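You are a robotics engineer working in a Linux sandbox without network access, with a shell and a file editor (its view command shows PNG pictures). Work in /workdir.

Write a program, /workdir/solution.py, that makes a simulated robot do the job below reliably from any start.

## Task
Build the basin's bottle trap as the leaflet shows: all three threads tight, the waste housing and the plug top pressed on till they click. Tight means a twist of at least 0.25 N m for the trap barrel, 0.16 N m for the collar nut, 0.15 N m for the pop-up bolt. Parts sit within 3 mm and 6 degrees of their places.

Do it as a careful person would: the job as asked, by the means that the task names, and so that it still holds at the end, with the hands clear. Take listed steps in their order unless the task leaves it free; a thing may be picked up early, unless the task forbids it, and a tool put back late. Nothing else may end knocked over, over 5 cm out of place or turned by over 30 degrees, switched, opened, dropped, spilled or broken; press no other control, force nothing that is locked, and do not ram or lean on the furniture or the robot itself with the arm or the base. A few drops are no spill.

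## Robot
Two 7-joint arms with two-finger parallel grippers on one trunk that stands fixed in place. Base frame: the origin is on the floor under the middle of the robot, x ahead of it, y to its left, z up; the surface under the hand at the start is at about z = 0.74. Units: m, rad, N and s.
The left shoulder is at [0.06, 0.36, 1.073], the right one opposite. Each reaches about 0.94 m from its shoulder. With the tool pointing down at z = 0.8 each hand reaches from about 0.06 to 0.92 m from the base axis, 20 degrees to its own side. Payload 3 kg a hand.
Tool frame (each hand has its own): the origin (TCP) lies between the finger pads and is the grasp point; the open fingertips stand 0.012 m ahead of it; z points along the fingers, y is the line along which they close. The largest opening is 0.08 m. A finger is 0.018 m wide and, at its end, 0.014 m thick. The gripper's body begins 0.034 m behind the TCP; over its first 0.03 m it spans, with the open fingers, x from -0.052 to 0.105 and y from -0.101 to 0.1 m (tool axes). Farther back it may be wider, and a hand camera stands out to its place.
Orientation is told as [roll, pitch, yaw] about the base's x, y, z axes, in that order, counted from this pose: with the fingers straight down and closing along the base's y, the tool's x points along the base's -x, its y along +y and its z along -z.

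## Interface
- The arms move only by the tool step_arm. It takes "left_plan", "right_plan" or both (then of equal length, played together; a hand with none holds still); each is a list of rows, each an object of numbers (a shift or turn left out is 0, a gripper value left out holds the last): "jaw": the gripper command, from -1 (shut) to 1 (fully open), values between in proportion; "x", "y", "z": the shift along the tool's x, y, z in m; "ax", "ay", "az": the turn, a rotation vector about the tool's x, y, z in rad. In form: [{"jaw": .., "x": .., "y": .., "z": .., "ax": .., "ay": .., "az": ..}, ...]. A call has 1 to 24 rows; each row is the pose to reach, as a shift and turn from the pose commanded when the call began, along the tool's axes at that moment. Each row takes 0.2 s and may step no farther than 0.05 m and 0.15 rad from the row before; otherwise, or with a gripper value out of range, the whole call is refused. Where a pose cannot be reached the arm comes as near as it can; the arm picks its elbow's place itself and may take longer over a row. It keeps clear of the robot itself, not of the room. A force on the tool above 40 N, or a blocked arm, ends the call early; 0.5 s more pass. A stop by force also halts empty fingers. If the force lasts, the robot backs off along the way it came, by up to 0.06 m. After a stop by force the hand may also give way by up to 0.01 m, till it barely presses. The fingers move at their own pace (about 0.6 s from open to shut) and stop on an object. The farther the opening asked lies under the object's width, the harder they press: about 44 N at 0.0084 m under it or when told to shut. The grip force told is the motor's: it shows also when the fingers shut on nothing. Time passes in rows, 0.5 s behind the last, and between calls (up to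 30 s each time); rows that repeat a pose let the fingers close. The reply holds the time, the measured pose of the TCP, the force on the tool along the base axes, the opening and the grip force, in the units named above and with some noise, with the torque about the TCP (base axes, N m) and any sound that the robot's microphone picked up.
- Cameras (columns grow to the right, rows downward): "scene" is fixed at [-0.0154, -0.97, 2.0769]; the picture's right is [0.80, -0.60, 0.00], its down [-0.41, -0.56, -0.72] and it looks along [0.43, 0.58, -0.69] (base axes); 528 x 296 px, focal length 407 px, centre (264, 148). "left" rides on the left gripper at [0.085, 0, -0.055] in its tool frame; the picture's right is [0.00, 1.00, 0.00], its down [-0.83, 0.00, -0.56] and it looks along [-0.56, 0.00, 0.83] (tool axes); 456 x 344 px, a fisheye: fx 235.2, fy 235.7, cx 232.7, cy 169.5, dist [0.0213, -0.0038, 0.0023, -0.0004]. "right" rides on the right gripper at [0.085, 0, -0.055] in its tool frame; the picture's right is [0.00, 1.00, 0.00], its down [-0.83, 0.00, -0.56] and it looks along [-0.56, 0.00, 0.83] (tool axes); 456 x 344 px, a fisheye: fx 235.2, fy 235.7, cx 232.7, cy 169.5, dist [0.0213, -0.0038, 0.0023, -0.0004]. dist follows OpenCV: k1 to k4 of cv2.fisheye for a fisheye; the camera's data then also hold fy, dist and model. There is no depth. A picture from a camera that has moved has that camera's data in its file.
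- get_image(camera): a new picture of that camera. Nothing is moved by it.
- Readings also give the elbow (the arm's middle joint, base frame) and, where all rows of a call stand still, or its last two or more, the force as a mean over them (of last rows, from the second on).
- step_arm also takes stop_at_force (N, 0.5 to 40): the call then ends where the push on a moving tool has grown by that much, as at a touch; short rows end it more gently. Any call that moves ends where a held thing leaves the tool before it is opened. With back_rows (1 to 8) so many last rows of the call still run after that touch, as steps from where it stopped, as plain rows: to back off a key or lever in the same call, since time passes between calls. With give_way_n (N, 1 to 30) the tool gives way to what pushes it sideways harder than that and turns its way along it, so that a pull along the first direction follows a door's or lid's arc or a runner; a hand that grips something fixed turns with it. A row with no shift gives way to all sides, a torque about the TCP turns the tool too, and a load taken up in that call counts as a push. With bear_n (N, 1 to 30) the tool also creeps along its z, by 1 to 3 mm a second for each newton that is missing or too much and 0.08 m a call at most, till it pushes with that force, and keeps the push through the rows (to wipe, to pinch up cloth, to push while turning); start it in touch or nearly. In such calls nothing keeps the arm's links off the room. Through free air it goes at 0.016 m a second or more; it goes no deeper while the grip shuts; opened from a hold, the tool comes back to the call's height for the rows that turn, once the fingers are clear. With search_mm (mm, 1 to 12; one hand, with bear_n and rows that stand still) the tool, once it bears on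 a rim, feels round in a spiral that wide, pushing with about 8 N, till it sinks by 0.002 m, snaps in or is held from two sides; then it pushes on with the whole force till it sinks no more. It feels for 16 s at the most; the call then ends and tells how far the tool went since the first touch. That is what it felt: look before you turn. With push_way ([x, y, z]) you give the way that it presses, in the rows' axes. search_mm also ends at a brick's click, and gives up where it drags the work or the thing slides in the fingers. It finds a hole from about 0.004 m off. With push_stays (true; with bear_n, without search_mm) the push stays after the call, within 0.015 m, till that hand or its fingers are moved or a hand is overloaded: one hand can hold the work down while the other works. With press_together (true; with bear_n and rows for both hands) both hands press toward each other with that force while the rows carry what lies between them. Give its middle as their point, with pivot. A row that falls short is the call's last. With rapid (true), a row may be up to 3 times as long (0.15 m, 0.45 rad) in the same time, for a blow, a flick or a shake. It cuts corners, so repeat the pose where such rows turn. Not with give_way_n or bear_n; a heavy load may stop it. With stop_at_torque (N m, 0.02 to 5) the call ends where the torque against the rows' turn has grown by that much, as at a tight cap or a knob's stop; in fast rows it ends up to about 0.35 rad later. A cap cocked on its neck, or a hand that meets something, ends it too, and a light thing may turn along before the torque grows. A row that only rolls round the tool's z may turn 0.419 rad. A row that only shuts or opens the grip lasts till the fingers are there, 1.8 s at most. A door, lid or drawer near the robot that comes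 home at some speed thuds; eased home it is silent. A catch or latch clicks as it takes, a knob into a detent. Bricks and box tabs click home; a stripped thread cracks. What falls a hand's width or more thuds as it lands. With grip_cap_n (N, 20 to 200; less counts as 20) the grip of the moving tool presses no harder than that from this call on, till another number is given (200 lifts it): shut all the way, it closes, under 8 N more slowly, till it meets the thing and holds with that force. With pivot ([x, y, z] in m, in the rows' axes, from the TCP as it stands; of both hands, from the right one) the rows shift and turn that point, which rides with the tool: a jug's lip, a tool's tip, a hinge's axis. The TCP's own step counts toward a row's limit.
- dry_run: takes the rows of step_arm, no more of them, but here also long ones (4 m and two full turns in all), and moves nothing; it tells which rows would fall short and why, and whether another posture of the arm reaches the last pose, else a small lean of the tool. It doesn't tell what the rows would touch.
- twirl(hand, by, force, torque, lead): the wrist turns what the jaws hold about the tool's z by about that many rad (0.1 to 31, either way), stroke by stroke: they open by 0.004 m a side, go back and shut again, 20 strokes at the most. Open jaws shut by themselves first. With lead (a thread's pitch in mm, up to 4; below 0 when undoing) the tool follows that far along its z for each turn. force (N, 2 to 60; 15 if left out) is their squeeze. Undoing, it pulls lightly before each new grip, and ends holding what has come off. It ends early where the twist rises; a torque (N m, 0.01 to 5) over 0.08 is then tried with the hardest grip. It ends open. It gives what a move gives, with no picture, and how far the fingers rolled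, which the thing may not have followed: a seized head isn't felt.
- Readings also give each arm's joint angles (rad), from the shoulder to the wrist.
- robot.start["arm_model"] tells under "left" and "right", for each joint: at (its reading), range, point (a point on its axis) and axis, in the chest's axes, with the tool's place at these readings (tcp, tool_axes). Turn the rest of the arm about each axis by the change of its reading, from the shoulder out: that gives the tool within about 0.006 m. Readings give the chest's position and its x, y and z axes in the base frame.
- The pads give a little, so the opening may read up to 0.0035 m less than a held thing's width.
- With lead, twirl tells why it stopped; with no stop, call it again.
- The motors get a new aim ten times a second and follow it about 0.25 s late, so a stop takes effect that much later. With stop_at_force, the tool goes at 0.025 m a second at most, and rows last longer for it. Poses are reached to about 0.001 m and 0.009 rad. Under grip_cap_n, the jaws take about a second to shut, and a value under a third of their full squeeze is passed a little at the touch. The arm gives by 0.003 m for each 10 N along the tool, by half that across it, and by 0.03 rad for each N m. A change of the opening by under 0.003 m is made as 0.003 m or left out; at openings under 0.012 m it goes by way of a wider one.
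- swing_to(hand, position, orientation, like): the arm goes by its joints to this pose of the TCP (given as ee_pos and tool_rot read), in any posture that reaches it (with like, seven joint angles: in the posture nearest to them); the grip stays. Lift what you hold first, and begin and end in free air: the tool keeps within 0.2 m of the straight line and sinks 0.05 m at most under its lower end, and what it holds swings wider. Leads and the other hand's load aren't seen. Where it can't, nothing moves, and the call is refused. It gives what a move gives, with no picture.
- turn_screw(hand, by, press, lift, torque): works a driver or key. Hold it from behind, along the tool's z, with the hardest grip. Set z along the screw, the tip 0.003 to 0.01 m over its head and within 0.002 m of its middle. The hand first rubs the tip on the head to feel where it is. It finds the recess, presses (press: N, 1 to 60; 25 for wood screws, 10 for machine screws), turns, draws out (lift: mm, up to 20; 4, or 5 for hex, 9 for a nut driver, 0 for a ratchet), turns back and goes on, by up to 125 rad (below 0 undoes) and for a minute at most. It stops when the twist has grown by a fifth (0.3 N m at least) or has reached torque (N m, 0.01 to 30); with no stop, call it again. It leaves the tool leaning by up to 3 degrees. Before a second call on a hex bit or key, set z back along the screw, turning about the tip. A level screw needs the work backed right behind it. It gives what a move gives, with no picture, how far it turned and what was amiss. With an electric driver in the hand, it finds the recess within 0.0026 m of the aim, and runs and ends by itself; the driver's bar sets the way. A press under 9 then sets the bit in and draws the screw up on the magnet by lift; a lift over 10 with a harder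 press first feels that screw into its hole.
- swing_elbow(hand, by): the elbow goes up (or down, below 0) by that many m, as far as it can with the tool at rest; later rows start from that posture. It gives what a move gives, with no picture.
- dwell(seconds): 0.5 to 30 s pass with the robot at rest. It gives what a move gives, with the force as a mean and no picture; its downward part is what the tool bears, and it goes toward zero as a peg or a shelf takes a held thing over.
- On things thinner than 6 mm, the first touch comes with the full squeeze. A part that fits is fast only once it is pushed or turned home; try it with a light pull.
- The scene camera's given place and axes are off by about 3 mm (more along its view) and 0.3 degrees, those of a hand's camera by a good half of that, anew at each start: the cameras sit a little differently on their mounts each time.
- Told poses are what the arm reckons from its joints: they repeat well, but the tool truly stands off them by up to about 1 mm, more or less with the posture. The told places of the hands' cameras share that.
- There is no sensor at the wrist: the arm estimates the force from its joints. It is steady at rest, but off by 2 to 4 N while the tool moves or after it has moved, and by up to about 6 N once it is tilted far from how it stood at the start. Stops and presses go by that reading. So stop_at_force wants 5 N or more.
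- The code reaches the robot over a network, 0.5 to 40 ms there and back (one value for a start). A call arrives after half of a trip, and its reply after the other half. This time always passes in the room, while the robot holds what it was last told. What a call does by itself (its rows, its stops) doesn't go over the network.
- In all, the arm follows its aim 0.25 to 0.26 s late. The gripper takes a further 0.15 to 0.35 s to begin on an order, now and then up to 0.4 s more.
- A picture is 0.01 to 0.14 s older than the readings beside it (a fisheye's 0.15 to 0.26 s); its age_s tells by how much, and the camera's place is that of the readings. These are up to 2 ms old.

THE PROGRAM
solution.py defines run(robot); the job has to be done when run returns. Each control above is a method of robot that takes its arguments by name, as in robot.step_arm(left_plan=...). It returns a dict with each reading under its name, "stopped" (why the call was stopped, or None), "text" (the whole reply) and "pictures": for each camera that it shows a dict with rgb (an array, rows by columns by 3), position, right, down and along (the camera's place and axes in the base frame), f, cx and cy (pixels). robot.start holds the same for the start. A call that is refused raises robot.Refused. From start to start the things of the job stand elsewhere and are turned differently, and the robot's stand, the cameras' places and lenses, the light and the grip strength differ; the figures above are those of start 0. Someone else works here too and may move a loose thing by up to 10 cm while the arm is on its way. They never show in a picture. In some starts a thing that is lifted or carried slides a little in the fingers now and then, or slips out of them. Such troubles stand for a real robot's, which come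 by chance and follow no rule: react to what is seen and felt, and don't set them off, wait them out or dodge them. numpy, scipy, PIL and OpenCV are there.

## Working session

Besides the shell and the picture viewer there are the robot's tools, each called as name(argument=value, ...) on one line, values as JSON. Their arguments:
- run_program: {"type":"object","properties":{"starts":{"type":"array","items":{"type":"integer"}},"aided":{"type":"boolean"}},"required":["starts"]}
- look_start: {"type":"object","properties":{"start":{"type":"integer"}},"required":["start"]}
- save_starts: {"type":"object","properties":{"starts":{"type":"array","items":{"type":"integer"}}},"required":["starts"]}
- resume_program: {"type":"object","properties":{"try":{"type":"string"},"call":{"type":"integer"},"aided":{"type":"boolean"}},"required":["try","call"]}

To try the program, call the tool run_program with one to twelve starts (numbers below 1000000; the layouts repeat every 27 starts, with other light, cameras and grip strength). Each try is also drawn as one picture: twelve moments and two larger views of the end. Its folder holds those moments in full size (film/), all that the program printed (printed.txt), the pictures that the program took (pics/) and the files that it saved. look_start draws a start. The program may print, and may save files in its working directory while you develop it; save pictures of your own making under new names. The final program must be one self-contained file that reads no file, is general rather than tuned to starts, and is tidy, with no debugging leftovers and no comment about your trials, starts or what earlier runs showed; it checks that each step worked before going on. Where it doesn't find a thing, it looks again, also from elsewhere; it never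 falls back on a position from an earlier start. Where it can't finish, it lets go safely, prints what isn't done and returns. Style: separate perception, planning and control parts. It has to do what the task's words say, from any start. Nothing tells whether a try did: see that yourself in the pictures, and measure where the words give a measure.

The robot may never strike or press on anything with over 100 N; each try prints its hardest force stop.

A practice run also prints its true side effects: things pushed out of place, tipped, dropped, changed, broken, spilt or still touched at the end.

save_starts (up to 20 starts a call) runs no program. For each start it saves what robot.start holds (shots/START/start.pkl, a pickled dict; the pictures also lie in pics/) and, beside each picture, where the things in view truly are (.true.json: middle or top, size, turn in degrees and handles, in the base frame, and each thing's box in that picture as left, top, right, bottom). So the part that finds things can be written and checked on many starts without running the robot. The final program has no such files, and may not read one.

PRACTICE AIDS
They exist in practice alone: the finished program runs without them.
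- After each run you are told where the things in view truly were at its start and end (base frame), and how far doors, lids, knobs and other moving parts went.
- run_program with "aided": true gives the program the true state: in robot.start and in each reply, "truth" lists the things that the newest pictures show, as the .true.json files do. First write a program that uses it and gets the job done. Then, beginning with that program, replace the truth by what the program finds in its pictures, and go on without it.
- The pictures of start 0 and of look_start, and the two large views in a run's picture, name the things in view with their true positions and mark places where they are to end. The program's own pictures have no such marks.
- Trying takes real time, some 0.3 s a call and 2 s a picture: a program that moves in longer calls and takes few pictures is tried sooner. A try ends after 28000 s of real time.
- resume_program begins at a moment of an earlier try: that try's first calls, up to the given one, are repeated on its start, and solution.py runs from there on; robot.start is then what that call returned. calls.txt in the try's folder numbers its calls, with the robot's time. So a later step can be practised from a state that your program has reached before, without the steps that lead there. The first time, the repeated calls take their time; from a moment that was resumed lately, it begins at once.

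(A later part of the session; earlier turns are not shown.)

```bash
cd /workdir; sed -n 1,340p src/60_job.py
```

```text
# ======================================================================
# The job
# ======================================================================

# Where each hand stands to look over the table, and the region in which the board is sought.
LOOKOUTS = {"right": ((0.704, -0.06), (0.754, -0.22), (0.704, -0.38)),
            "left": ((0.704, 0.42), (0.754, 0.26), (0.704, 0.10))}
LOOKOUT_Z, LOOKOUT_PITCH = 0.941, 0.316
BOARD_REGION = (np.array([0.6, -0.25]), np.array([0.93, 0.25]))
LIKELY = 0.46


class Scout:
    """Takes the hand cameras to where they see the things, and keeps the world up to date."""

    def __init__(self, hands):
        self.hands, self.rig, self.planner, self.world = hands, hands.rig, hands.planner, hands.world
        self.inspected, self.misses = set(), []

    def look_over_table(self, shift=0 * Z):
        views = []
        for hand, places in LOOKOUTS.items():
            for x, y in places:
                tool = Pose([x, y, LOOKOUT_Z], pointing(np.pi, LOOKOUT_PITCH)).shifted(shift)
                for rise in (0.0, 0.05, 0.1):
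                    if np.isfinite(self.planner.costs(self.world, hand, [[tool.shifted(rise * Z)]], 0.08)[0]):
                        self.hands.travel(hand, tool.shifted(rise * Z), 0.08)
                        views.append(self.rig.look(hand))
                        break
        return views

    def look_from_all_sides(self):
        """Views of the board's middle with each hand turned four ways."""
        views = []
        for hand, side in zip(HANDS, (1, -1)):
            for yaw in (1.5, 0.2, -1.1, -2.4):
                place = self.world.board(np.array([0, 0.17 * side, 0.137]))
                self.hands.travel(hand, Pose([min(place[0] - 0.03, 0.72), *place[1:]], pointing(np.pi + side * yaw)))
                views.append(self.rig.look(hand))
        return views

    def table_bounds(self):
        return self.world.board.t[:2] - BOARD_HALF - 0.1, self.world.board.t[:2] + BOARD_HALF + 0.1

    def survey(self):
        """Finds the board, corrects the cameras' mounts and finds all the parts."""
        world = self.world
        for shift in (0 * Z, 0.04 * Z - 0.06 * X):
            views = self.look_over_table(shift)
            board = find_board(views, *BOARD_REGION)
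            if board:
                break
        else:
            raise Setback("the board with the holder is not to be seen")
        world.set_board(board)
        score, base = settle("base", Pose(board.t), best_views(views, board.t, 4), world.others())
        if score > DOUBTFUL:
            world.things["base"] = upright(base).at_height(BOARD_Z)
        for name, place in zip(("seal", "gasket"), RAILS):
            self.seek(name, views, board.t[:2] + place - 0.03, board.t[:2] + place + 0.03)
        calibrate(views + self.look_from_all_sides(), world)
        for name in set(RINGS) & set(world.things):
            world.lay(name, world.things[name])
        for name in RESTS:
            if name not in world.things:
                self.seek(name, views, *self.table_bounds())
        self.inspected = set(filter(world.stands_plainly, world.loose()))

    def seek(self, name, views, low, high, least=DOUBTFUL):
        """Searches the views for a part, but not where it was twice missed from close by. Returns whether it is found."""
        def refuted(pose):
            return sum(each == name and pose.gap(missed)[0] < 0.02 for each, missed in self.misses) > 1

        score, pose = search(name, views, self.world, low, high, refuted=refuted)
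        if score > least:
            self.world.lay(name, pose)
            self.inspected.discard(name)
        return score > least

    def look_at(self, point, distance, count=2, views=(), worth=lambda tool: 0.0, **angles):
        """Views of a point from so many different sides, the given views among them. A hand with a load holds still."""
        busy = [hand for hand in HANDS if self.hands.loads[hand]]
        beside = (self.rig.pose(busy[0]), self.rig.width(busy[0])) if busy else None
        options = self.planner.viewpoints(self.world, point, distance, beside, **angles)
        options, views = [option for option in options if option[1] not in busy], list(views)

        def effort(option):
            cost, hand, tool = option
            sight = unit(point - (tool @ CAMERA).t)
            sameness = sum(max(0.8 - between(sight, unit(point - view.camera.t)), 0) for view in views)
            way, angle = self.rig.pose(hand).gap(tool)
            return cost + way + 0.15 * angle + 0.6 * (not self.hands.at_work[hand]) + 6 * sameness - worth(tool)

        for _ in range(count + 3):
            if not options or len(views) >= count:
                break
            _, hand, tool = best = min(options, key=effort)
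            options = [option for option in options if option[1] != hand or option[2].gap(tool)[1] > 0.3]
            try:
                self.hands.travel(hand, tool, 0.08, alone=not busy)
                views.append(self.rig.look(hand))
            except Setback as setback:
                print(f"No view from there: {setback}")
        return views

    def look_at_load(self, view):
        """A hand's view of its load, and one by the other hand if that has a way there."""
        (name, grasp, _), helper = self.hands.loads[view.hand], other(view.hand)
        self.world.things[name] = view.tool @ grasp.tool.inverse()
        try:
            views = self.look_at(self.world.middle(name), 0.19, 2, [view], pitches=(-18, -34, -50, 90))
            if self.hands.at_work[helper]:
                self.hands.park(helper)
            return views
        finally:
            del self.world.things[name]

    def check_load(self, view):
        """Takes over how a hand holds its load. Returns how well the view bears that out."""
        name, grasp, _ = self.hands.loads[view.hand]
        score, held = fit_held(name, grasp.tool.inverse(), [view])
        if name in RINGS and score < SURE:
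            tipped = fit_slid(name, grasp.tool.inverse(), [view])
            if tipped[0] > 1.3 * score:
                score, held = tipped
        if score > 0.25:
            self.hands.hold_as(view.hand, held)
        return score

    def check_slide(self, view):
        """Like check_load; but where the load seems to have slid, the other hand's camera has to bear that out."""
        name, grasp, _ = self.hands.loads[view.hand]
        held, near = grasp.tool.inverse(), self.check_load(view)
        score, slid = fit_slid(name, held, [view])
        if score > 1.2 * near and (np.array(held.gap(slid)) > (0.002, 0.06)).any():
            views = self.look_at_load(view)
            score, slid = fit_slid(name, held, views)
            if score > max((1.2 if len(views) > 1 else 1.8) * fit_held(name, held, views)[0], 0.25):
                self.hands.hold_as(view.hand, slid)

    def find(self, name, last_place):
        """Finds a part that is not where it was thought to be: first round that place, then all over the table."""
        if last_place is not None:
            views = self.look_at(np.r_[last_place[:2], BOARD_Z + 0.03], 0.25, pitches=(0, 18, 34))
            if self.seek(name, views, last_place[:2] - 0.13, last_place[:2] + 0.13, LIKELY):
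                return
        for shift in (0 * Z, 0.04 * Z - 0.06 * X):
            if self.seek(name, self.look_over_table(shift), *self.table_bounds()):
                return
        raise Setback(f"the {name} is not to be seen")

    def inspect(self, name):
        """Looks closely at a part that does not plainly stand on the board, or that was lost."""
        world, pose, middle = self.world, self.world.things[name], self.world.middle(name)
        if name in self.inspected:
            return
        views = self.look_at(middle, 0.16)
        score, pose = refit(name, pose, views, world) if views else (0.0, pose)
        if score < SURE and views:
            found = search(name, views, world, middle[:2] - 0.025, middle[:2] + 0.025)
            score, pose = max((score, pose), found, key=itemgetter(0))
        if score < DOUBTFUL:
            self.misses.append((name, world.things[name]))
            raise Setback(f"the {name} is not where it was")
        world.lay(name, either_way_up(name, score, pose, views, world) if name in HOLDS_UPSIDE_DOWN else pose)
        if name == "bolt":
            self.find_bolt_thread()
        self.inspected.add(name)

    def find_bolt_thread(self):
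        """Tells the bolt's two ends apart by the ripple of its thread."""
        world, ripples = self.world, np.zeros((0, 2))
        for distance in (0.075, 0.085, 0.1):
            pose, middle = world.things["bolt"], world.middle("bolt")
            views = self.look_at(middle, distance, 1, pitches=(0, -10, 10), bearings=(0.0, 0.2, 0.4),
                                 worth=lambda tool: -8 * abs(unit((tool @ CAMERA).t - middle) @ pose.axis))
            for view in views:
                score, near = settle("bolt", pose, [view], world.others("bolt"), known=True)
                if score < 0.25:
                    raise Setback("the bolt is not where it was")
                ends = (near, end_for_end("bolt", squared("bolt", near)))
                ripples = np.r_[ripples, [[thread_ripple(end, view) for end in ends]]]
            foot, head = np.nan_to_num(ripples, nan=0.0).max(axis=0, initial=0.0)
            if max(foot, head) > 2.5 * min(foot, head) > 0:
                break
        if head > foot:
            world.things["bolt"] = squared("bolt", end_for_end("bolt", world.things["bolt"]))

    def confirm(self, name, views):
        """Checks that a loose part still rests as it was seen, and takes over its finer pose."""
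        before, middle = self.world.things[name], self.world.middle(name)
        if self.world.is_at_trap(before):
            score, pose = settle(name, before, views, self.world.others(name), AT_HEIGHT, known=True)
        else:
            score, pose = refit(name, before, views, self.world)
        if score < DOUBTFUL:
            raise Setback(f"the {name} is not where it was")
        self.world.things[name] = pose
        if np.linalg.norm(self.world.middle(name) - middle) > 0.008 or before.gap(pose)[1] > 0.25:
            raise Setback(f"the {name} rests otherwise than was thought")

    def aim_at(self, name, views, screens=()):
        """Takes over the place of a part on the trap, whose height is known. Returns whether the views show it."""
        world = self.world
        score, pose = settle(name, world.things[name], views, [*world.others(name), *screens], AT_HEIGHT, known=True)
        if score > DOUBTFUL:
            world.things[name] = pose
        return score > DOUBTFUL

    def track(self, name, views):
        """Takes over the pose of a part on the trap, at whatever height. Returns whether the views show it."""
        score, pose = fit_on_trap(name, views, self.world) if views else (0.0, None)
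        seen = score > SEEN_ON_TRAP.get(name, DOUBTFUL)
        if seen:
            heights = BOARD_Z + np.array([STEPS[name].seat, STEPS[name].rest])
            errors = np.abs(heights - pose.t[2])
            self.world.things[name] = pose.at_height(heights[errors.argmin()]) if errors.min() < 0.0015 else pose
        return seen

    def track_outlet(self, views):
        """Takes over where the barrel's outlet points."""
        score, pose = fit_on_trap("barrel", views, self.world)
        if score > DOUBTFUL:
            self.world.things["barrel"] = Pose(self.world.things["barrel"].t, upright(pose).R)

    def relocate(self, name, place):
        """Finds a part that was last at this place; if that is at the trap or not known, it may sit there."""
        world = self.world
        if place is None or world.is_at_trap(Pose(place)):
            world.things[name] = world.place_for(name, STEPS[name].rest)
            if self.track(name, self.look_at_trap(name, 3)):
                return
        world.things.pop(name, None)
        self.find(name, place)

    def look_at_trap(self, name, count=2, views=()):
        top = self.world.place_for(name, STEPS[name].rest + SHAPES[name].height).t
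        return self.look_at(top, 0.16 if name == "barrel" else 0.13, count, views)

    def sees_on_trap(self, name, views=()):
        """Whether a part sits on the trap, as seen from two sides and in doubt from four."""
        for count in (2, 4):
            views = self.look_at_trap(name, count, views)
            if self.track(name, views) and self.world.is_put_on(name):
                return True
        return False


class Job:
    """The leaflet's steps, each with its checks and its ways out of trouble."""

    def __init__(self, robot):
        self.rig, self.planner, self.world = Rig(robot), Planner(robot.start), World()
        self.hands = Hands(self.rig, self.planner, self.world)
        self.scout = Scout(self.hands)
        self.handled, self.fastened, self.done = None, set(), []

    def build(self):
        self.attempt(self.scout.survey, "finding the parts")
        for name in STEPS:
            if name == "sieve":
                self.clear_ahead()
            self.attempt(partial(self.build_up_to, name), f"fitting the {name}")

    def build_up_to(self, last):
        """Does the steps up to this part's that are not done, or that have come undone."""
        while last not in self.done:
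            name = list(STEPS)[len(self.done)]
            self.install(name)
            self.done.append(name)

    def attempt(self, action, what, tries=12):
        """Does something till it works, setting things right after each setback."""
        self.planner.shunned.clear()
        for k in range(tries):
            try:
                if k:
                    self.recover()
                return action()
            except Setback as setback:
                print(f"While {what}: {setback}")
        raise Setback(f"gave up {what}")

    def free_hands(self):
        """Sets down what the hands carry and draws them back from what they touch."""
        rig, hands = self.rig, self.hands
        for hand in sorted(HANDS, key=lambda hand: (hands.loads[hand] is not None, -rig.pose(hand).axis[2])):
            load = hands.loads[hand]
            if load and rig.holds(hand, load.grasp.width):
                self.raise_load(hand)
                self.set_down(hand)
            elif hands.at_work[hand]:
                width = load.grasp.opening if load else rig.width(hand)
                gripping = rig.readings[f"{hand}_finger_force"] > 8 and width > 0.002
                near = min(self.planner.hand_room(self.world, [rig.pose(hand)], width)[:2]) < 0.01
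                if load or gripping or near:
                    hands.let_go(hand, min(width + 0.009 * gripping, 0.08), 0.04)

    def recover(self):
        """Frees the hands and finds the part that was being handled; after trouble at the trap, checks the trap."""
        world, name = self.world, self.handled
        places = [self.rig.pose(hand).t for hand, load in self.hands.loads.items() if load]
        place = world.middle(name) if name in world.things else places[0] if places else None
        self.free_hands()
        if name in self.fastened:
            self.check_fastened(name)
        elif name:
            world.built = [built for built in world.built if built != name]
            if self.handled:
                self.scout.relocate(name, place)
            if place is not None and world.is_at_trap(Pose(place)) and not world.is_at_trap(world.things[name]):
                self.check_last_step()
        self.handled = None

    def check_last_step(self):
        """Takes the last step back if its part no longer sits right."""
        name = self.done[-1] if self.done else None
        if name in self.fastened:
            self.check_fastened(name)
        elif name and not self.scout.sees_on_trap(name):
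            self.world.built.remove(self.done.pop())
            self.handled = name
            self.scout.relocate(name, self.world.board.t)

    def check_fastened(self, name, views=()):
        """Checks a part that is fast on the trap; if it stands off its place, the whole trap may lean."""
        if not self.scout.sees_on_trap(name, views):
            self.straighten(name)
            self.check_on_trap(name)
        self.handled = None

    def clear_ahead(self):
        """Moves away the parts that the growing trap would put out of the hands' reach."""
        world = self.world
        for name in world.loose():
            if list(STEPS).index(name) > list(STEPS).index("barrel") and world.aside(name) < 0.14:
                in_outlet_sweep = world.top(name) > BOARD_Z + 0.06 and world.aside(name) < 0.1
                if in_outlet_sweep or self.planner.will_be_blocked(world, name):
```

```bash
cd /workdir; sed -n 341,700p src/60_job.py
```

```text
                    try:
                        self.attempt(partial(self.move_aside, name), f"moving the {name} aside", 4)
                    except Setback as setback:
                        print(f"Left for later: {setback}")
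                        self.recover()

    def install(self, name):
        world = self.world
        if name not in world.built:
            if name not in world.things:
                self.scout.relocate(name, None)
            for stray in world.loose():
                if stray != name and world.is_at_trap(world.things[stray]):
                    self.move_aside(stray)
            if not (world.is_put_on(name) or world.is_at_trap(world.things[name]) and self.scout.sees_on_trap(name)):
                self.bring(name)
            world.built.append(name)
        if name in THREADS:
            self.run_down(name)
            self.tighten(name)
        elif name in CLICKS:
            self.click_home(name)
        elif name in RINGS:
            self.seat_ring(name)

    # Carrying

    def with_room(self, plan, point, spare=()):
        """The plan for the world as it is; if there is none, a loose part near the point is first moved aside."""
        world, result = self.world, plan(self.world)
        neighbours = [name for name in world.loose() if name not in spare]
        for name in sorted(neighbours, key=lambda name: np.linalg.norm(world.middle(name) - point))[:3]:
            if result is None and plan(world.changed(**{name: None})) is not None:
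                self.move_aside(name, spare)
                result = plan(world)
        if result is None:
            raise Setback("no hand has room there")
        return result

    def bring(self, name):
        """Takes a part to the trap, by way of a free spot if no grasp serves both where it is and there.

        A ring that tips between the pads is put down again and taken a little deeper.
        """
        deeper = 0.0
        for _ in range(5):
            self.handled = name
            self.scout.inspect(name)
            if is_upside_down(name, self.world.things[name]):
                self.turn_over(name)
            carry = self.planner.to_trap(self.world, name)
            if carry is None or carry.cost > 7:
                self.move_aside(name)
                continue
            self.fetch(name, carry.hand, carry.grasp._replace(tool=carry.grasp.tool.shifted(-deeper * Z)))
            if name not in RINGS or between(self.hands.loads[carry.hand].grasp.tool.R[2], carry.grasp.tool.R[2]) < 0.16:
                return self.put_on(carry.hand, name, carry.targets)
            self.set_down(carry.hand)
            deeper = min(deeper + 0.0007, 0.0014)
        raise Setback(f"no hand can take the {name} to the trap")

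    def pick_up(self, name, spare=()):
        """Takes a part with a grasp that serves to put it on a free spot. Returns the plan for that."""
        self.handled = name
        self.scout.inspect(name)
        carry = self.with_room(partial(self.planner.to_free_spot, name=name), self.world.middle(name), (name, *spare))
        self.fetch(name, carry.hand, carry.grasp)
        return carry

    def move_aside(self, name, spare=()):
        carry = self.pick_up(name, spare)
        self.set_down(carry.hand, carry.targets)

    def turn_over(self, name):
        """Passes a part that rests upside down from hand to hand and puts it down upright."""
        giver = self.pick_up(name).hand
        handover = self.planner.handover(self.world, giver, name, self.hands.loads[giver].grasp)
        if handover is None:
            raise Setback(f"the hands cannot pass the {name} between them")
        self.hands.pass_over(giver, *handover)
        self.set_down(other(giver))
        self.handled = name

    def fetch(self, name, hand, grasp):
        """Hovers over a part, checks where it is, takes it and checks that the hand has it."""
        rig, hands, views = self.rig, self.hands, []
        self.handled, tool = name, self.world.things[name] @ grasp.tool
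        hovers = [tool.backed(HOVER + 0.05), tool.backed(HOVER).shifted(0.05 * Z)]
        costs = self.planner.costs(self.world, hand, [[hover] for hover in hovers], grasp.opening)
        with hands.trying(hand, tool):
            for hover in ([hovers[costs.argmin()]] if np.isfinite(costs.min()) else []) + [tool.backed(HOVER)]:
                hands.travel(hand, hover, grasp.opening, [name])
                views.append(rig.look(hand))
                self.scout.confirm(name, views)
        hands.take(hand, name, grasp)
        rested = hands.loads[hand].rested
        if self.scout.check_load(rig.look(hand)) < 0.22 and self.world.is_at_trap(rested):
            rig.feel(hand, rested @ grasp.tool)
            hands.let_go(hand, release_opening(grasp))
            raise Setback(f"the hand has taken something other than the {name}")

    def best_target(self, hand, targets):
        name, grasp, _ = self.hands.loads[hand]
        costs = self.planner.put_costs(self.world, hand, name, grasp, targets, 0.003) if targets else np.array([np.inf])
        if not np.isfinite(costs.min()):
            raise Setback(f"the {name} cannot be put there as it is held")
        return targets[np.argmin(costs + [0.15 * self.rig.pose(hand).gap(t @ grasp.tool)[1] for t in targets])]

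    def raise_load(self, hand):
        """Lifts a load clear of the trap if it is there."""
        name, grasp, _ = self.hands.loads[hand]
        tool = self.rig.pose(hand)
        part = tool @ grasp.tool.inverse()
        if self.world.is_at_trap(part):
            self.rig.move(hand, tool.shifted(max(self.world.trap_top() + OVER_TRAP - part.t[2], 0) * Z), 0.01)

    def set_down(self, hand, planned=()):
        """Puts a hand's load on a free spot of the board."""
        rig, hands, world = self.rig, self.hands, self.world
        name, grasp, rested = hands.loads[hand]
        target = self.best_target(hand, self.planner.spots_for(world, hand, name, grasp, rested, planned))
        hands.travel(hand, (target @ grasp.tool).shifted(0.03 * Z))
        rig.feel(hand, (target @ grasp.tool).shifted(-0.006 * Z), 0.003)
        world.lay(name, dropped(name, rig.pose(hand) @ grasp.tool.inverse(), world))
        hands.let_go(hand, release_opening(grasp))
        score, pose = refit(name, world.things[name], [rig.look(hand)], world)
        if score < DOUBTFUL:
            raise Setback(f"the {name} did not stay where it was put")
        world.lay(name, pose)
        self.handled = None

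    def put_on(self, hand, name, targets):
        """Holds a part over the trap, looks at both from two sides, lowers it and lets go."""
        rig, hands, world, step = self.rig, self.hands, self.world, STEPS[name]
        target = self.best_target(hand, targets)
        over = target.at_height(world.trap_top() + OVER_TRAP)
        grasp = hands.loads[hand].grasp
        sides = [pose @ grasp.tool for pose in spun(over, (0.8, -0.8, 0.45, -0.45))]
        costs = self.planner.costs(world, hand, [[side] for side in sides], grasp.width)
        costs += [0.2 * rig.pose(hand).gap(side)[1] + (k > 1) for k, side in enumerate(sides)]
        views = []
        for hover in ([sides[costs.argmin()]] if costs.min() < 3 else []) + [over @ grasp.tool]:
            hands.travel(hand, hover, near=world.built)
            views.append(rig.look(hand))
        self.scout.check_slide(views[-1])
        grasp = hands.loads[hand].grasp
        self.scout.aim_at(step.taker, views, [(name, view.tool @ grasp.tool.inverse()) for view in views])
        height = stop_height(name, grasp.tool.inverse())
        target = Pose(world.place_for(name, height).t, target.R)
        longer = self.gauge_bolt(hand, target) if name == "bolt" else 0.0
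        tool = (target @ grasp.tool).shifted(longer * Z)
        if not (name == "washer" and hands.hook_over(hand, tool, target)):
            hands.lower(hand, tool, max(step.entry - height, 0.002), step.slack)
        world.things[name] = target
        hands.let_go(hand, release_opening(grasp))
        self.check_on_trap(name, [rig.look(hand)])

    def gauge_bolt(self, hand, target):
        """Sets the held bolt's tip on the flange's rim. Returns how much lower than was thought it hangs."""
        rig, grasp = self.rig, self.hands.loads[hand].grasp
        over, rim = rig.pose(hand), BOARD_Z + STEPS["flange"].seat + SHAPES["flange"].height
        tool = target.at_height(rim) @ grasp.tool
        longer = self.hands.sink(hand, tool.shifted(0.0225 * tool.R[:, 1] * (1, 1, 0)), 0.008, 0.007)
        rig.move(hand, rig.pose(hand).at_height(over.t[2]), 0.01)
        rig.move(hand, tool.at_height(over.t[2]), 0.01)
        return longer if abs(longer) < 0.006 else 0.0

    def check_on_trap(self, name, views=()):
        if not self.scout.sees_on_trap(name, views):
            raise Setback(f"the {name} does not sit right on the trap")
        self.handled = None

    # Pressing

    def press_on(self, name, force, tried):
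        """Presses on a part with the fingertips, across the ways that were tried."""
        rig, hands, world = self.rig, self.hands, self.world
        options = self.planner.press_poses(world, name, tried)
        if not options:
            raise Setback(f"no hand can press on the {name}")
        _, hand, tool = min(options, key=lambda o: o[0] + rig.pose(o[1]).gap(o[2]) @ np.array([2.0, 0.2]))
        self.handled, before = name, world.things[name].t
        hands.travel(hand, tool.shifted(HOVER * Z), PRESS_OPENINGS[name], world.built)
        self.scout.aim_at(name, [rig.look(hand)])
        tried.append(tool.shifted(world.things[name].t - before))
        if hands.press(hand, tried[-1], force, name in CLICKS):
            self.fastened.add(name)
        self.check_on_trap(name, [rig.look(hand)])

    def seat_ring(self, name):
        tried = []
        while self.world.proud(name) > 0.0018 or self.world.things[name].tilt > 0.07:
            if len(tried) == 4:
                raise Setback(f"the {name} does not go down to its seat")
            self.press_on(name, 8 + 4 * len(tried), tried)

    def click_home(self, name):
        tried = []
        while name not in self.fastened:
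            if len(tried) == 2:
                raise Setback(f"the {name} does not click")
            self.press_on(name, 34 + 3 * len(tried), tried)

    # Screwing

    def hover_for(self, name, sweep, alone=True):
        """Brings a hand over a part on the trap, ready to turn it. Returns as much of the sweep as it reaches."""
        self.handled, hands = name, self.hands
        hover = hands.stroke_start(name, sweep).shifted(HOVER * Z)
        hands.travel(sweep.hand, hover, HOLDS[name][0] + 0.012, self.world.built, alone)
        self.scout.aim_at(name, [self.rig.look(sweep.hand)])
        tool, axis = hands.stroke_start(name, sweep), self.world.things[name].t
        with hands.trying(sweep.hand, tool):
            for angle in np.arange(sweep.angle, 0.3, -0.4):
                if self.rig.reaches(sweep.hand, [tool.turned(-a * Z, axis) for a in np.linspace(0, angle + 0.15, 16)]):
                    return sweep._replace(angle=angle)
            raise Setback(f"the {sweep.hand} hand cannot turn the {name}")

    def reach_round(self, name):
        """Brings the hand that suits best down round a part on the trap. Returns its sweep."""
        sweeps = [sweep for sweep in (self.planner.sweep(self.world, hand, name) for hand in HANDS) if sweep]
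        if not sweeps:
            raise Setback(f"no hand can turn the {name}")
        sweep = self.hover_for(name, min(sweeps, key=lambda s: s.cost + 0.5 * (not self.hands.at_work[s.hand])))
        self.hands.come_round(name, sweep)
        return sweep

    def turn_part(self, name, angle):
        """Turns a threaded part clockwise, then looks how high it stands and where the outlet points."""
        rig, world, sweep = self.rig, self.world, self.reach_round(name)
        self.hands.wind(name, sweep, angle)
        self.hands.rise_from(name, sweep.hand)
        views = self.scout.look_at(world.things["barrel"].t + 0.09 * Z, 0.18, 3, [rig.look(sweep.hand)], pitches=(0, 18))
        if name != "barrel":
            self.scout.track_outlet(views)
        self.check_on_trap(name, views)
        if world.proud(name) < STEPS[name].rest - STEPS[name].seat - 0.003:
            self.fastened.add(name)

    def run_down(self, name):
        """Turns a part down its thread till it stands on its seat."""
        for _ in range(3):
            if self.world.proud(name) < 0.0017:
                return
            self.turn_part(name, 2 * np.pi * (self.world.proud(name) / THREADS[name].pitch + 0.3))
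        raise Setback(f"the {name} does not go down its thread")

    def tighten(self, name):
        """Turns the outlet to where it suits, holds the trap with one hand and twists the part with the other."""
        world, planner, thread = self.world, self.planner, THREADS[name]
        for _ in range(3):
            angle = self.with_room(lambda world: planner.outlet_turn(world, name), world.board.t)
            if angle == 0:
                break
            self.turn_part(name, angle)
        counter = self.with_room(lambda world: planner.counter(world, name), world.board.t)
        side = upright(world.things[thread.counter]) @ counter.grasp.tool
        self.hands.travel(counter.hand, side.backed(SIDE_HOVER).shifted(counter.lift * Z), counter.grasp.opening,
                          world.built)
        sweep = self.hover_for(name, counter.sweep, alone=False)
        self.hands.come_round(name, sweep)
        try:
            self.lift_trap(name, sweep.hand, counter.lift)
            self.hold_trap(name, counter)
            twist = self.hands.twist(name, sweep)
        finally:
            self.release_trap(name, sweep.hand, counter)
        if twist < TWIST_MARGIN * thread.twist:
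            raise Setback(f"the {name} took a twist of only {twist:.2f} N m")
        print(f"The {name} is tight with a twist of {twist:.2f} N m")
        self.fastened.add(name)
        self.check_fastened(name, [self.rig.look(sweep.hand)])

    def straighten(self, name):
        """Sets the trap upright by its topmost part if it has stuck leaning in the holder."""
        rig, world, foot = self.rig, self.world, self.world.board.t
        world.change_trap(lambda pose: upright(pose).shifted((foot - pose.t) * (1, 1, 0)))
        lean = fit_lean(self.scout.look_at_trap(name, 3), world)
        if np.linalg.norm(lean) < 0.03:
            return
        standing = dict(world.things)
        world.change_trap(lambda pose: pose.turned(lean, foot))
        try:
            hand = self.reach_round(name).hand
            rig.grip(hand, HOLDS[name][0])
            rig.feel(hand, rig.pose(hand).shifted(standing[name].t - world.things[name].t), 0.003, 2 * TOUCH)
            rig.push(hand, 0.006)
            rig.push(hand, -0.006)
            self.hands.rise_from(name, hand)
        finally:
            world.things.update(standing)

    def lift_trap(self, name, hand, lift):
        """Lifts the trap out of the holder by this part, where the other hand has to hold the base."""
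        if lift:
            self.rig.grip(hand, HOLDS[name][0])
            self.world.change_trap(lambda pose: pose.shifted(lift * Z))
            self.rig.move(hand, self.rig.pose(hand).shifted(lift * Z), 0.012)

    def hold_trap(self, name, counter):
        """Grips the trap from the side."""
        world, held = self.world, THREADS[name].counter
        self.scout.aim_at(held, [self.rig.look(counter.hand)])
        tool = upright(world.things[held]) @ counter.grasp.tool
        self.hands.close_in(counter.hand, tool, counter.grasp)

    def release_trap(self, name, hand, counter):
        """Takes the side hand away, sets the trap back into the holder if it was lifted, and lets go of it."""
        rig, hands, world = self.rig, self.hands, self.world
        if rig.pose(counter.hand).axis[2] > -0.5:
            hands.let_go(counter.hand, counter.grasp.opening, SIDE_HOVER)
        lift = world.things["base"].t[2] - BOARD_Z
        if lift > 0.02:
            world.change_trap(lambda pose: pose.shifted(-lift * Z))
            if rig.holds(hand, HOLDS[name][0]):
                rig.grip(hand, HOLDS[name][0])
                hands.lower(hand, rig.pose(hand).shifted(-lift * Z), STEPS["base"].entry, STEPS["base"].slack)
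        hands.rise_from(name, hand)

    def finish(self):
        """Frees the hands, takes them off the board and tells what is left undone."""
        for _ in range(3):
            try:
                self.free_hands()
                self.hands.park_both()
                break
            except Setback as setback:
                print(f"While clearing the hands: {setback}")
        left = [name for name in STEPS if name not in self.done]
        print(f"Not done: {', '.join(left)}" if left else "The trap is built")


def run(robot):
    job = Job(robot)
    try:
        job.build()
    except Exception as trouble:
        print(f"Stopping: {trouble}")
    job.finish()
```

```bash
cd /workdir; sed -n 330,610p src/40_planning.py
```

```text
                here[(np.minimum(tight, wide) < -slack) | (easel > 0.075)] = np.inf
                cost[alive] = np.maximum(cost[alive], here)
        for k in {0, len(ways[0]) - 1} if ways else ():
            alive = np.flatnonzero(np.isfinite(cost))
            if len(alive):
                cost[alive] += self.arm_costs(world, hand, [ways[i][k] for i in alive]) / 2
        return cost + [4 * self.setbacks(hand, way) for way in ways]

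    def pick_costs(self, world, hand, name, grasps):
        """The cost of going in to each grasp and of lifting the part with it."""
        pose, cost = world.things[name], np.full(len(grasps), np.inf)
        tools = [pose @ grasp.tool for grasp in grasps]
        for opening in {grasp.opening for grasp in grasps}:
            chosen = [i for i, g in enumerate(grasps) if g.opening == opening and tools[i].axis[2] < -0.55]
            ways = [[tools[i], tools[i].shifted(0.03 * Z), tools[i].backed(0.02), tools[i].backed(HOVER)] for i in chosen]
            near = [name, *world.built] if name in world.built else [name]
            cost[chosen] = self.costs(world.changed(**{name: None}), hand, ways, opening, near)
            own = [i for i in chosen if np.isfinite(cost[i])]
            if own:
                alone = world.changed(**dict.fromkeys(set(world.things) - {name}))
                cost[own] += np.where(self.hand_room(alone, [tools[i] for i in own], opening, near)[0] < 0, np.inf, 0)
        return cost + [grasp.cost + 0.6 * between(tool.axis, -Z) for grasp, tool in zip(grasps, tools)]

    def put_costs(self, world, hand, name, grasp, targets, slack=0.0):
        """The cost of coming down to each of the part's target poses, letting go and drawing back."""
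        tools = [target @ grasp.tool for target in targets]
        rise = max(STEPS[name].entry + BOARD_Z - targets[0].t[2], 0) if world.is_at_trap(targets[0]) else 0
        ways = [[tool, tool.backed(0.025), tool.backed(HOVER), tool.shifted((rise + 0.04) * Z)] for tool in tools]
        return self.costs(world.changed(**{name: None}), hand, ways, release_opening(grasp), world.built, slack=slack)

    def carry(self, world, name, grasps, targets):
        """The cheapest way for one hand to take a part to one of the targets; None if there is none."""
        best = None
        for hand in HANDS if targets else ():
            picks, kinds = self.pick_costs(world, hand, name, grasps), {}
            for i in np.argsort(picks):
                if not np.isfinite(picks[i]) or len(kinds) >= 10 or (best and picks[i] > best.cost):
                    break
                grasp = grasps[i]
                kind = (round(grasp.tool.R[2, 0], 2), round(grasp.tool.R[2, 1], 2), round(grasp.tool.t[2], 3),
                        np.sign(np.round(grasp.tool.t @ grasp.tool.R[:, 1], 3)))
                if kind in kinds:
                    continue
                kinds[kind] = puts = self.put_costs(world, hand, name, grasp, targets)
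                if np.isfinite(puts.min()) and (best is None or picks[i] + puts.min() < best.cost):
                    best = Carry(picks[i] + puts.min(), hand, grasp, targets)
        return best

    def free_spots(self, world, name, count=4):
        """Places on the board with room round them, in easy reach and away from the trap; the best first."""
        local = lattice([0.015 * X, 0.015 * Y], (6, 21))
        spots = world.board(local)
        room = np.minimum.reduce([
            *(np.linalg.norm((spots[:, None] - pose(SHAPES[thing].skin[::9]))[..., :2], axis=2).min(axis=1)
              for thing, pose in world.others(name)),
            *(np.linalg.norm(np.maximum(np.abs(local[:, :2] - at) - RAILS_HALF, 0), axis=1) + 0.01 for at in RAILS),
            np.linalg.norm(local[:, :2] - DISC, axis=1) - 0.005, (BOARD_HALF - np.abs(local[:, :2])).min(axis=1) + 0.02])
        reach = np.min([np.linalg.norm((spots - arm.shoulder)[:, :2], axis=1) for arm in self.arms.values()], axis=0)
        merit = (np.minimum(room, SHAPES[name].bound + 0.03) - 0.5 * np.maximum(reach - 0.72, 0)
                 - np.maximum(0.14 - np.linalg.norm(local, axis=1), 0) - 0.03 * np.linalg.norm(local, axis=1))
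        if name in world.things:
            merit -= np.maximum(0.06 - np.linalg.norm((spots - world.middle(name))[:, :2], axis=1), 0)
        merit[room < SHAPES[name].radius + 0.012] = -np.inf
        chosen = []
        while len(chosen) < count and np.isfinite(merit.max()):
            chosen.append(spots[merit.argmax()])
            merit[np.linalg.norm(spots - chosen[-1], axis=1) < 0.07] = -np.inf
        return chosen

    def resting_targets(self, world, name, R):
        """Poses with the attitude R, spun about the vertical, in which a part rests on a free spot of the board."""
        shape, rest = SHAPES[name], world.changed(**{name: None})
        middle = R @ shape.middle
        foot = Pose([-middle[0], -middle[1], -(shape.skin @ R[2]).min()], R)
        targets = [foot.turned(spin * Z, 0 * Z).shifted(spot) for spot in self.free_spots(world, name) for spin in SPINS]
        if not targets:
            return []
        points = np.array([target(shape.skin[::3]) for target in targets])
        tight, wide = self.room(rest, points, np.zeros(points.shape[1]))
        on_board = (np.abs(world.board.local(points)[..., :2]) < BOARD_HALF).all(axis=(1, 2))
        return [target for target, ok in zip(targets, (tight > -0.001) & (wide > 0.012) & on_board) if ok]

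    def spots_for(self, world, hand, name, grasp, rested, planned):
        """Targets for putting a held part down: as planned, else as it rested or as it hangs, or a little higher."""
        attitudes = nearest_rest(name, rested), DOWN @ grasp.tool.R.T
        spares = ([target.shifted(lift * Z) for target in self.resting_targets(world, name, R)]
                  for lift, R in product((0.0, 0.004, 0.01, 0.02), attitudes))
        for targets in chain([planned], spares):
            if targets and np.isfinite(self.put_costs(world, hand, name, grasp, targets, 0.003).min()):
                return targets
        return []

    def handover(self, world, giver, name, given):
        """Where to hold a part out, top foremost, and how the other hand takes it crosswise; None if it can't."""
        toward, best = unit(self.arms[other(giver)].shoulder - self.arms[giver].shoulder), (np.inf, None)
        grasps = [top_grasp(name, azimuth(given.tool.R[:, 1]) + spin, 0.0) for spin in (0, np.pi)]
        for x, z, spin in product((0.46, 0.54), (1.0, 1.08), SPINS):
            part = Pose([x, 0, z], axes_from(toward, Z) @ turn(spin * Z))
            beside = (part @ given.tool, given.opening)
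            giving = self.costs(world, giver, [[beside[0]]], given.opening)[0]
            for grasp in grasps if giving < best[0] else ():
                way = [part @ grasp.tool, (part @ grasp.tool).backed(SIDE_HOVER)]
                cost = giving + self.costs(world, other(giver), [way], grasp.opening, (), beside)[0]
                best = min(best, (cost, (part, grasp)), key=itemgetter(0))
        return best[1]

    def to_trap(self, world, name):
        """The best way to take a part from where it rests straight onto the trap."""
        grasps = placing_grasps(name)
        height = stop_height(name, grasps[0].tool.inverse()) + OVERSHOOT * (name in RINGS)
        return self.carry(world, name, grasps, spun(world.place_for(name, height)))

    def to_free_spot(self, world, name):
        """The best way to take a part to where there is room: standing if it can, else as it rests now."""
        pose, carry = world.things[name], None
        if name in RINGS and world.is_at_trap(pose):
            carry = self.carry(world, name, hanging_grasps(name, pose), self.resting_targets(world, name, pose.R))
        if carry:
            return carry._replace(targets=[])
        if 0 in RESTS[name]:
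            carry = self.carry(world, name, placing_grasps(name), self.resting_targets(world, name, np.eye(3)))
        return carry or self.carry(world, name, shifting_grasps(name, pose),
                                   self.resting_targets(world, name, nearest_rest(name, pose)))

    def will_be_blocked(self, world, name):
        """Whether the trap, grown up to this part's step, will stand in the way of taking it."""
        later = world.before(name)
        if "barrel" in later.built:
            toward = azimuth(world.middle(name) - world.board.t)
            later.things["barrel"] = Pose(later.things["barrel"].t, turn(toward * Z))
        carry = self.to_trap(later, name)
        return carry is None or carry.cost > carry.grasp.cost + 3.0

    def sweep(self, world, hand, name, other_hand=None, hover=HOVER):
        """The widest sweep of a hand round an upright part that it holds from above; None if there is none."""
        foot, best = Pose(world.things[name].t), None
        spins = -np.linspace(0, 2 * np.pi, 48, endpoint=False)
        for pitch in np.radians([0, 4, -4, 8, -8, 13, -13]):
            grasps = [top_grasp(name, spin, pitch) for spin in spins]
            ways = [[(foot @ grasp.tool).shifted(height * Z) for height in (0, hover)] for grasp in grasps]
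            costs = self.costs(world.changed(**{name: None}), hand, ways, grasps[0].opening, world.built, other_hand)
            run = longest_run(costs < 3.0)
            trim = max(len(run) - 34, 0)
            run = run[trim // 2:len(run) - (trim + 1) // 2]
            angle = (len(run) - 1) * 2 * np.pi / len(spins)
            if angle > (best.angle if best else 0) + 0.5:
                best = Sweep(np.median(costs[run]) + 10 * abs(pitch) + 2 / angle, hand, grasps[run[0]].tool, angle)
            if angle > (0.9 if other_hand else 2.5):
                break
        return best

    def side_grasps(self, world, name):
        """The ways in which a hand can hold the trap from the side against a twist on this part; the best first."""
        held, found = THREADS[name].counter, []
        for hand, lift in product(HANDS, (0.05, 0.065, 0.085, 0.11) if held == "base" else (0.0,)):
            raised = world.with_trap(lambda pose: pose.shifted(lift * Z))
            part = upright(raised.things[held])
            grasps = counter_grasps(held)
            if held != "barrel":
                grasps = [grasp._replace(tool=spin @ grasp.tool) for grasp in grasps for spin in spun(Pose())]
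            ways = [[(part @ grasp.tool).backed(back) for back in (0, 0.025, 0.05, SIDE_HOVER)] for grasp in grasps]
            inward = np.array([azimuth(way[0].axis) for way in ways]) * -np.sign(self.arms[hand].shoulder[1])
            costs = self.costs(raised, hand, ways, grasps[0].opening, world.built) + 25 * lift
            if lift:
                costs += self.costs(world, hand, [way[-1:] for way in ways], grasps[0].opening, world.built) / 4
            costs += np.where(np.abs(inward - 1.15) < 0.75, 2 * (inward - 1.2) ** 2, np.inf)
            found += [Counter(cost, hand, grasp, lift, None) for cost, grasp in zip(costs, grasps) if np.isfinite(cost)]
        return sorted(found, key=lambda counter: counter.cost)

    def counter(self, world, name):
        """The best way to hold the trap with one hand and twist this part with the other; None if there is none."""
        best, tried = None, dict.fromkeys(HANDS, 0)
        for counter in self.side_grasps(world, name):
            tried[counter.hand] += 1
            if tried[counter.hand] <= 4 and (best is None or counter.cost < best.cost - 2.0):
                raised = world.with_trap(lambda pose: pose.shifted(counter.lift * Z))
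                side = upright(raised.things[THREADS[name].counter]) @ counter.grasp.tool
                beside, hover = (side, counter.grasp.opening), max(HOVER - counter.lift, 0)
                sweep = self.sweep(raised, other(counter.hand), name, beside, hover)
                if sweep and (best is None or counter.cost + sweep.cost < best.cost):
                    best = counter._replace(cost=counter.cost + sweep.cost, sweep=sweep)
        return best

    def outlet_turn(self, world, name):
        """How far, clockwise, the trap had best be turned for a hand to hold it; None if no turn will do."""
        angles = np.arange(0, 2 * np.pi, np.pi / 12 if name == "nut" else np.pi / 4)
        worlds = [world.with_trap(lambda pose: pose.turned(-angle * Z, pose.t)) for angle in angles]
        rough = np.array([min((side.cost for side in self.side_grasps(turned, name)), default=np.inf)
                          for turned in worlds])
        rough += 0.3 * np.minimum(np.maximum(np.roll(rough, 1), np.roll(rough, -1)), 5) + 1.5 * (angles > 0)
        best = (np.inf, None)
        for k in np.argsort(rough)[:5]:
            counter = self.counter(worlds[k], name) if np.isfinite(rough[k]) else None
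            if counter and rough[k] + counter.sweep.cost < best[0]:
                best = (rough[k] + counter.sweep.cost, angles[k])
        return best[1]

    def press_poses(self, world, name, tried=()):
        """Poses for pressing on a part's top with the fingertips: (cost, hand, tool) for each."""
        top, options = world.things[name](SHAPES[name].height * Z), []
        for hand, pitch in product(HANDS, np.radians([0, -7, 7, -14, 14])):
            tip = np.array([-PAD_HALF * np.sign(pitch), 0, 0.012])
            tools = [Pose(top - pointing(spin, pitch) @ tip, pointing(spin, pitch)) for spin in SPINS]
            ways = [[tool.shifted(0.003 * Z), tool.shifted(HOVER * Z)] for tool in tools]
            costs = self.costs(world.changed(**{name: None}), hand, ways, PRESS_OPENINGS[name], world.built)
            options += [(cost + 8 * abs(pitch) + 2 * sum(abs(tool.R[:, 1] @ t.R[:, 1]) for t in tried), hand, tool)
                        for cost, tool in zip(costs, tools) if np.isfinite(cost)]
        return options

    def viewpoints(self, world, point, distance, other_hand=None, pitches=(0, -18, 18, 34), bearings=(0.0,)):
        """Tool poses from which a hand's camera has a free view of a point: (cost, hand, tool) for each."""
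        tools = []
        for spin, pitch, bearing in product(SPINS, np.radians(pitches), bearings):
            R = pointing(spin, pitch)
            sight = R @ turn(bearing * Y) @ CAMERA.axis
            eye = point - distance * sight
            line = point - np.outer(np.arange(0.04, distance, 0.01), sight)
            hidden = any(SHAPES[name].hides(pose.local(line[:1]), pose.local(eye))[0]
                         for name, pose in world.things.items() if name in world.built)
            if not (hidden or other_hand and hand_distance(line, *other_hand).min() < 0.015):
                tools.append(Pose(eye - R @ CAMERA.t, R))
        found = []
        for hand in HANDS:
            costs = self.costs(world, hand, [[tool] for tool in tools], 0.08, (), other_hand, -0.005)
            found += [(cost + between(tool.axis, -Z), hand, tool) for cost, tool in zip(costs, tools) if np.isfinite(cost)]
        return found

    def routes(self, world, hand, start, goal, opening, load=None, near=(), other_hand=None):
        """Yields ways from one tool pose to another that keep clear of the world, the more direct ones first.

        Away from its ends, a way keeps the hand and its load higher than any loose part stands.
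        """
        arm = self.arms[hand]
        ends = np.minimum(*self.hand_room(world, [start, goal], opening, near, other_hand, load)[:2])
        joints = arm.solve([start, goal])[2]
        roll = (joints[1, 6] - joints[0, 6]) * np.sign(arm.axes[6, 2])
        swing = azimuth(goal.t - arm.shoulder) - azimuth(start.t - arm.shoulder)
        short = wrap(lean_and_spin(goal.R)[1] - lean_and_spin(start.R)[1])
        laps = sorted((0, -1, 1), key=lambda n: abs(short + 2 * np.pi * n - roll - swing))[:2]
        lying = [name for name in world.loose() if not world.is_at_trap(world.things[name])]
        tops = max([BOARD_Z + 0.025, *map(world.top, lying)]) + 0.008
        centres, radii = hand_probes(opening, load)
        for lap, corners in product(laps, detours(start, goal, arm.shoulder)):
            legs = [leg_between(a, b, lap * (k == len(corners) // 2 - 1)) for k, (a, b) in enumerate(pairwise(corners))]
            path = [pose for leg in legs for pose in leg]
            if not path:
                yield [[goal]]
                return
            away = np.array([[p.gap(end)[0] + 0.05 * p.gap(end)[1] for end in (start, goal)] for p in path])
            crossing = [p for leg in legs[2:-2] or legs for p in leg
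                        if min(np.linalg.norm((p.t - end.t)[:2]) for end in (start, goal)) > 0.04]
            if any((p(centres)[:, 2] - radii).min() < tops for p in crossing):
                continue
            tight, wide, easel = self.hand_room(world, path, opening, near, other_hand, load)
            needed = np.minimum((ends - 0.002 + 0.15 * away).min(axis=1), 0.016)
            if (np.minimum(tight, wide) >= needed).all() and (easel <= max(easel[0], easel[-1]) + 0.004).all():
                places = arm.solve(path[::3])[1][:, 4:]
                if np.minimum(*self.room(world, places, np.full(3, 0.06))).min() > 0:
                    yield [leg for leg in legs if leg]


def other(hand):
    return HANDS[1 - HANDS.index(hand)]


def release_opening(grasp):
    return 0.0125 if grasp.width < 0.01 else min(grasp.width + 0.009, grasp.opening)


def stop_height(name, held):
    """The height over the board at which a part's foot stops as it is lowered; held is its pose in the hand."""
    corners = np.array([(x, 0, 0.012) for x in (-PAD_HALF, PAD_HALF)])
    return max(STEPS[name].rest, FINGER_STOPS.get(name, 0) - held.local(corners)[:, 2].min())
```

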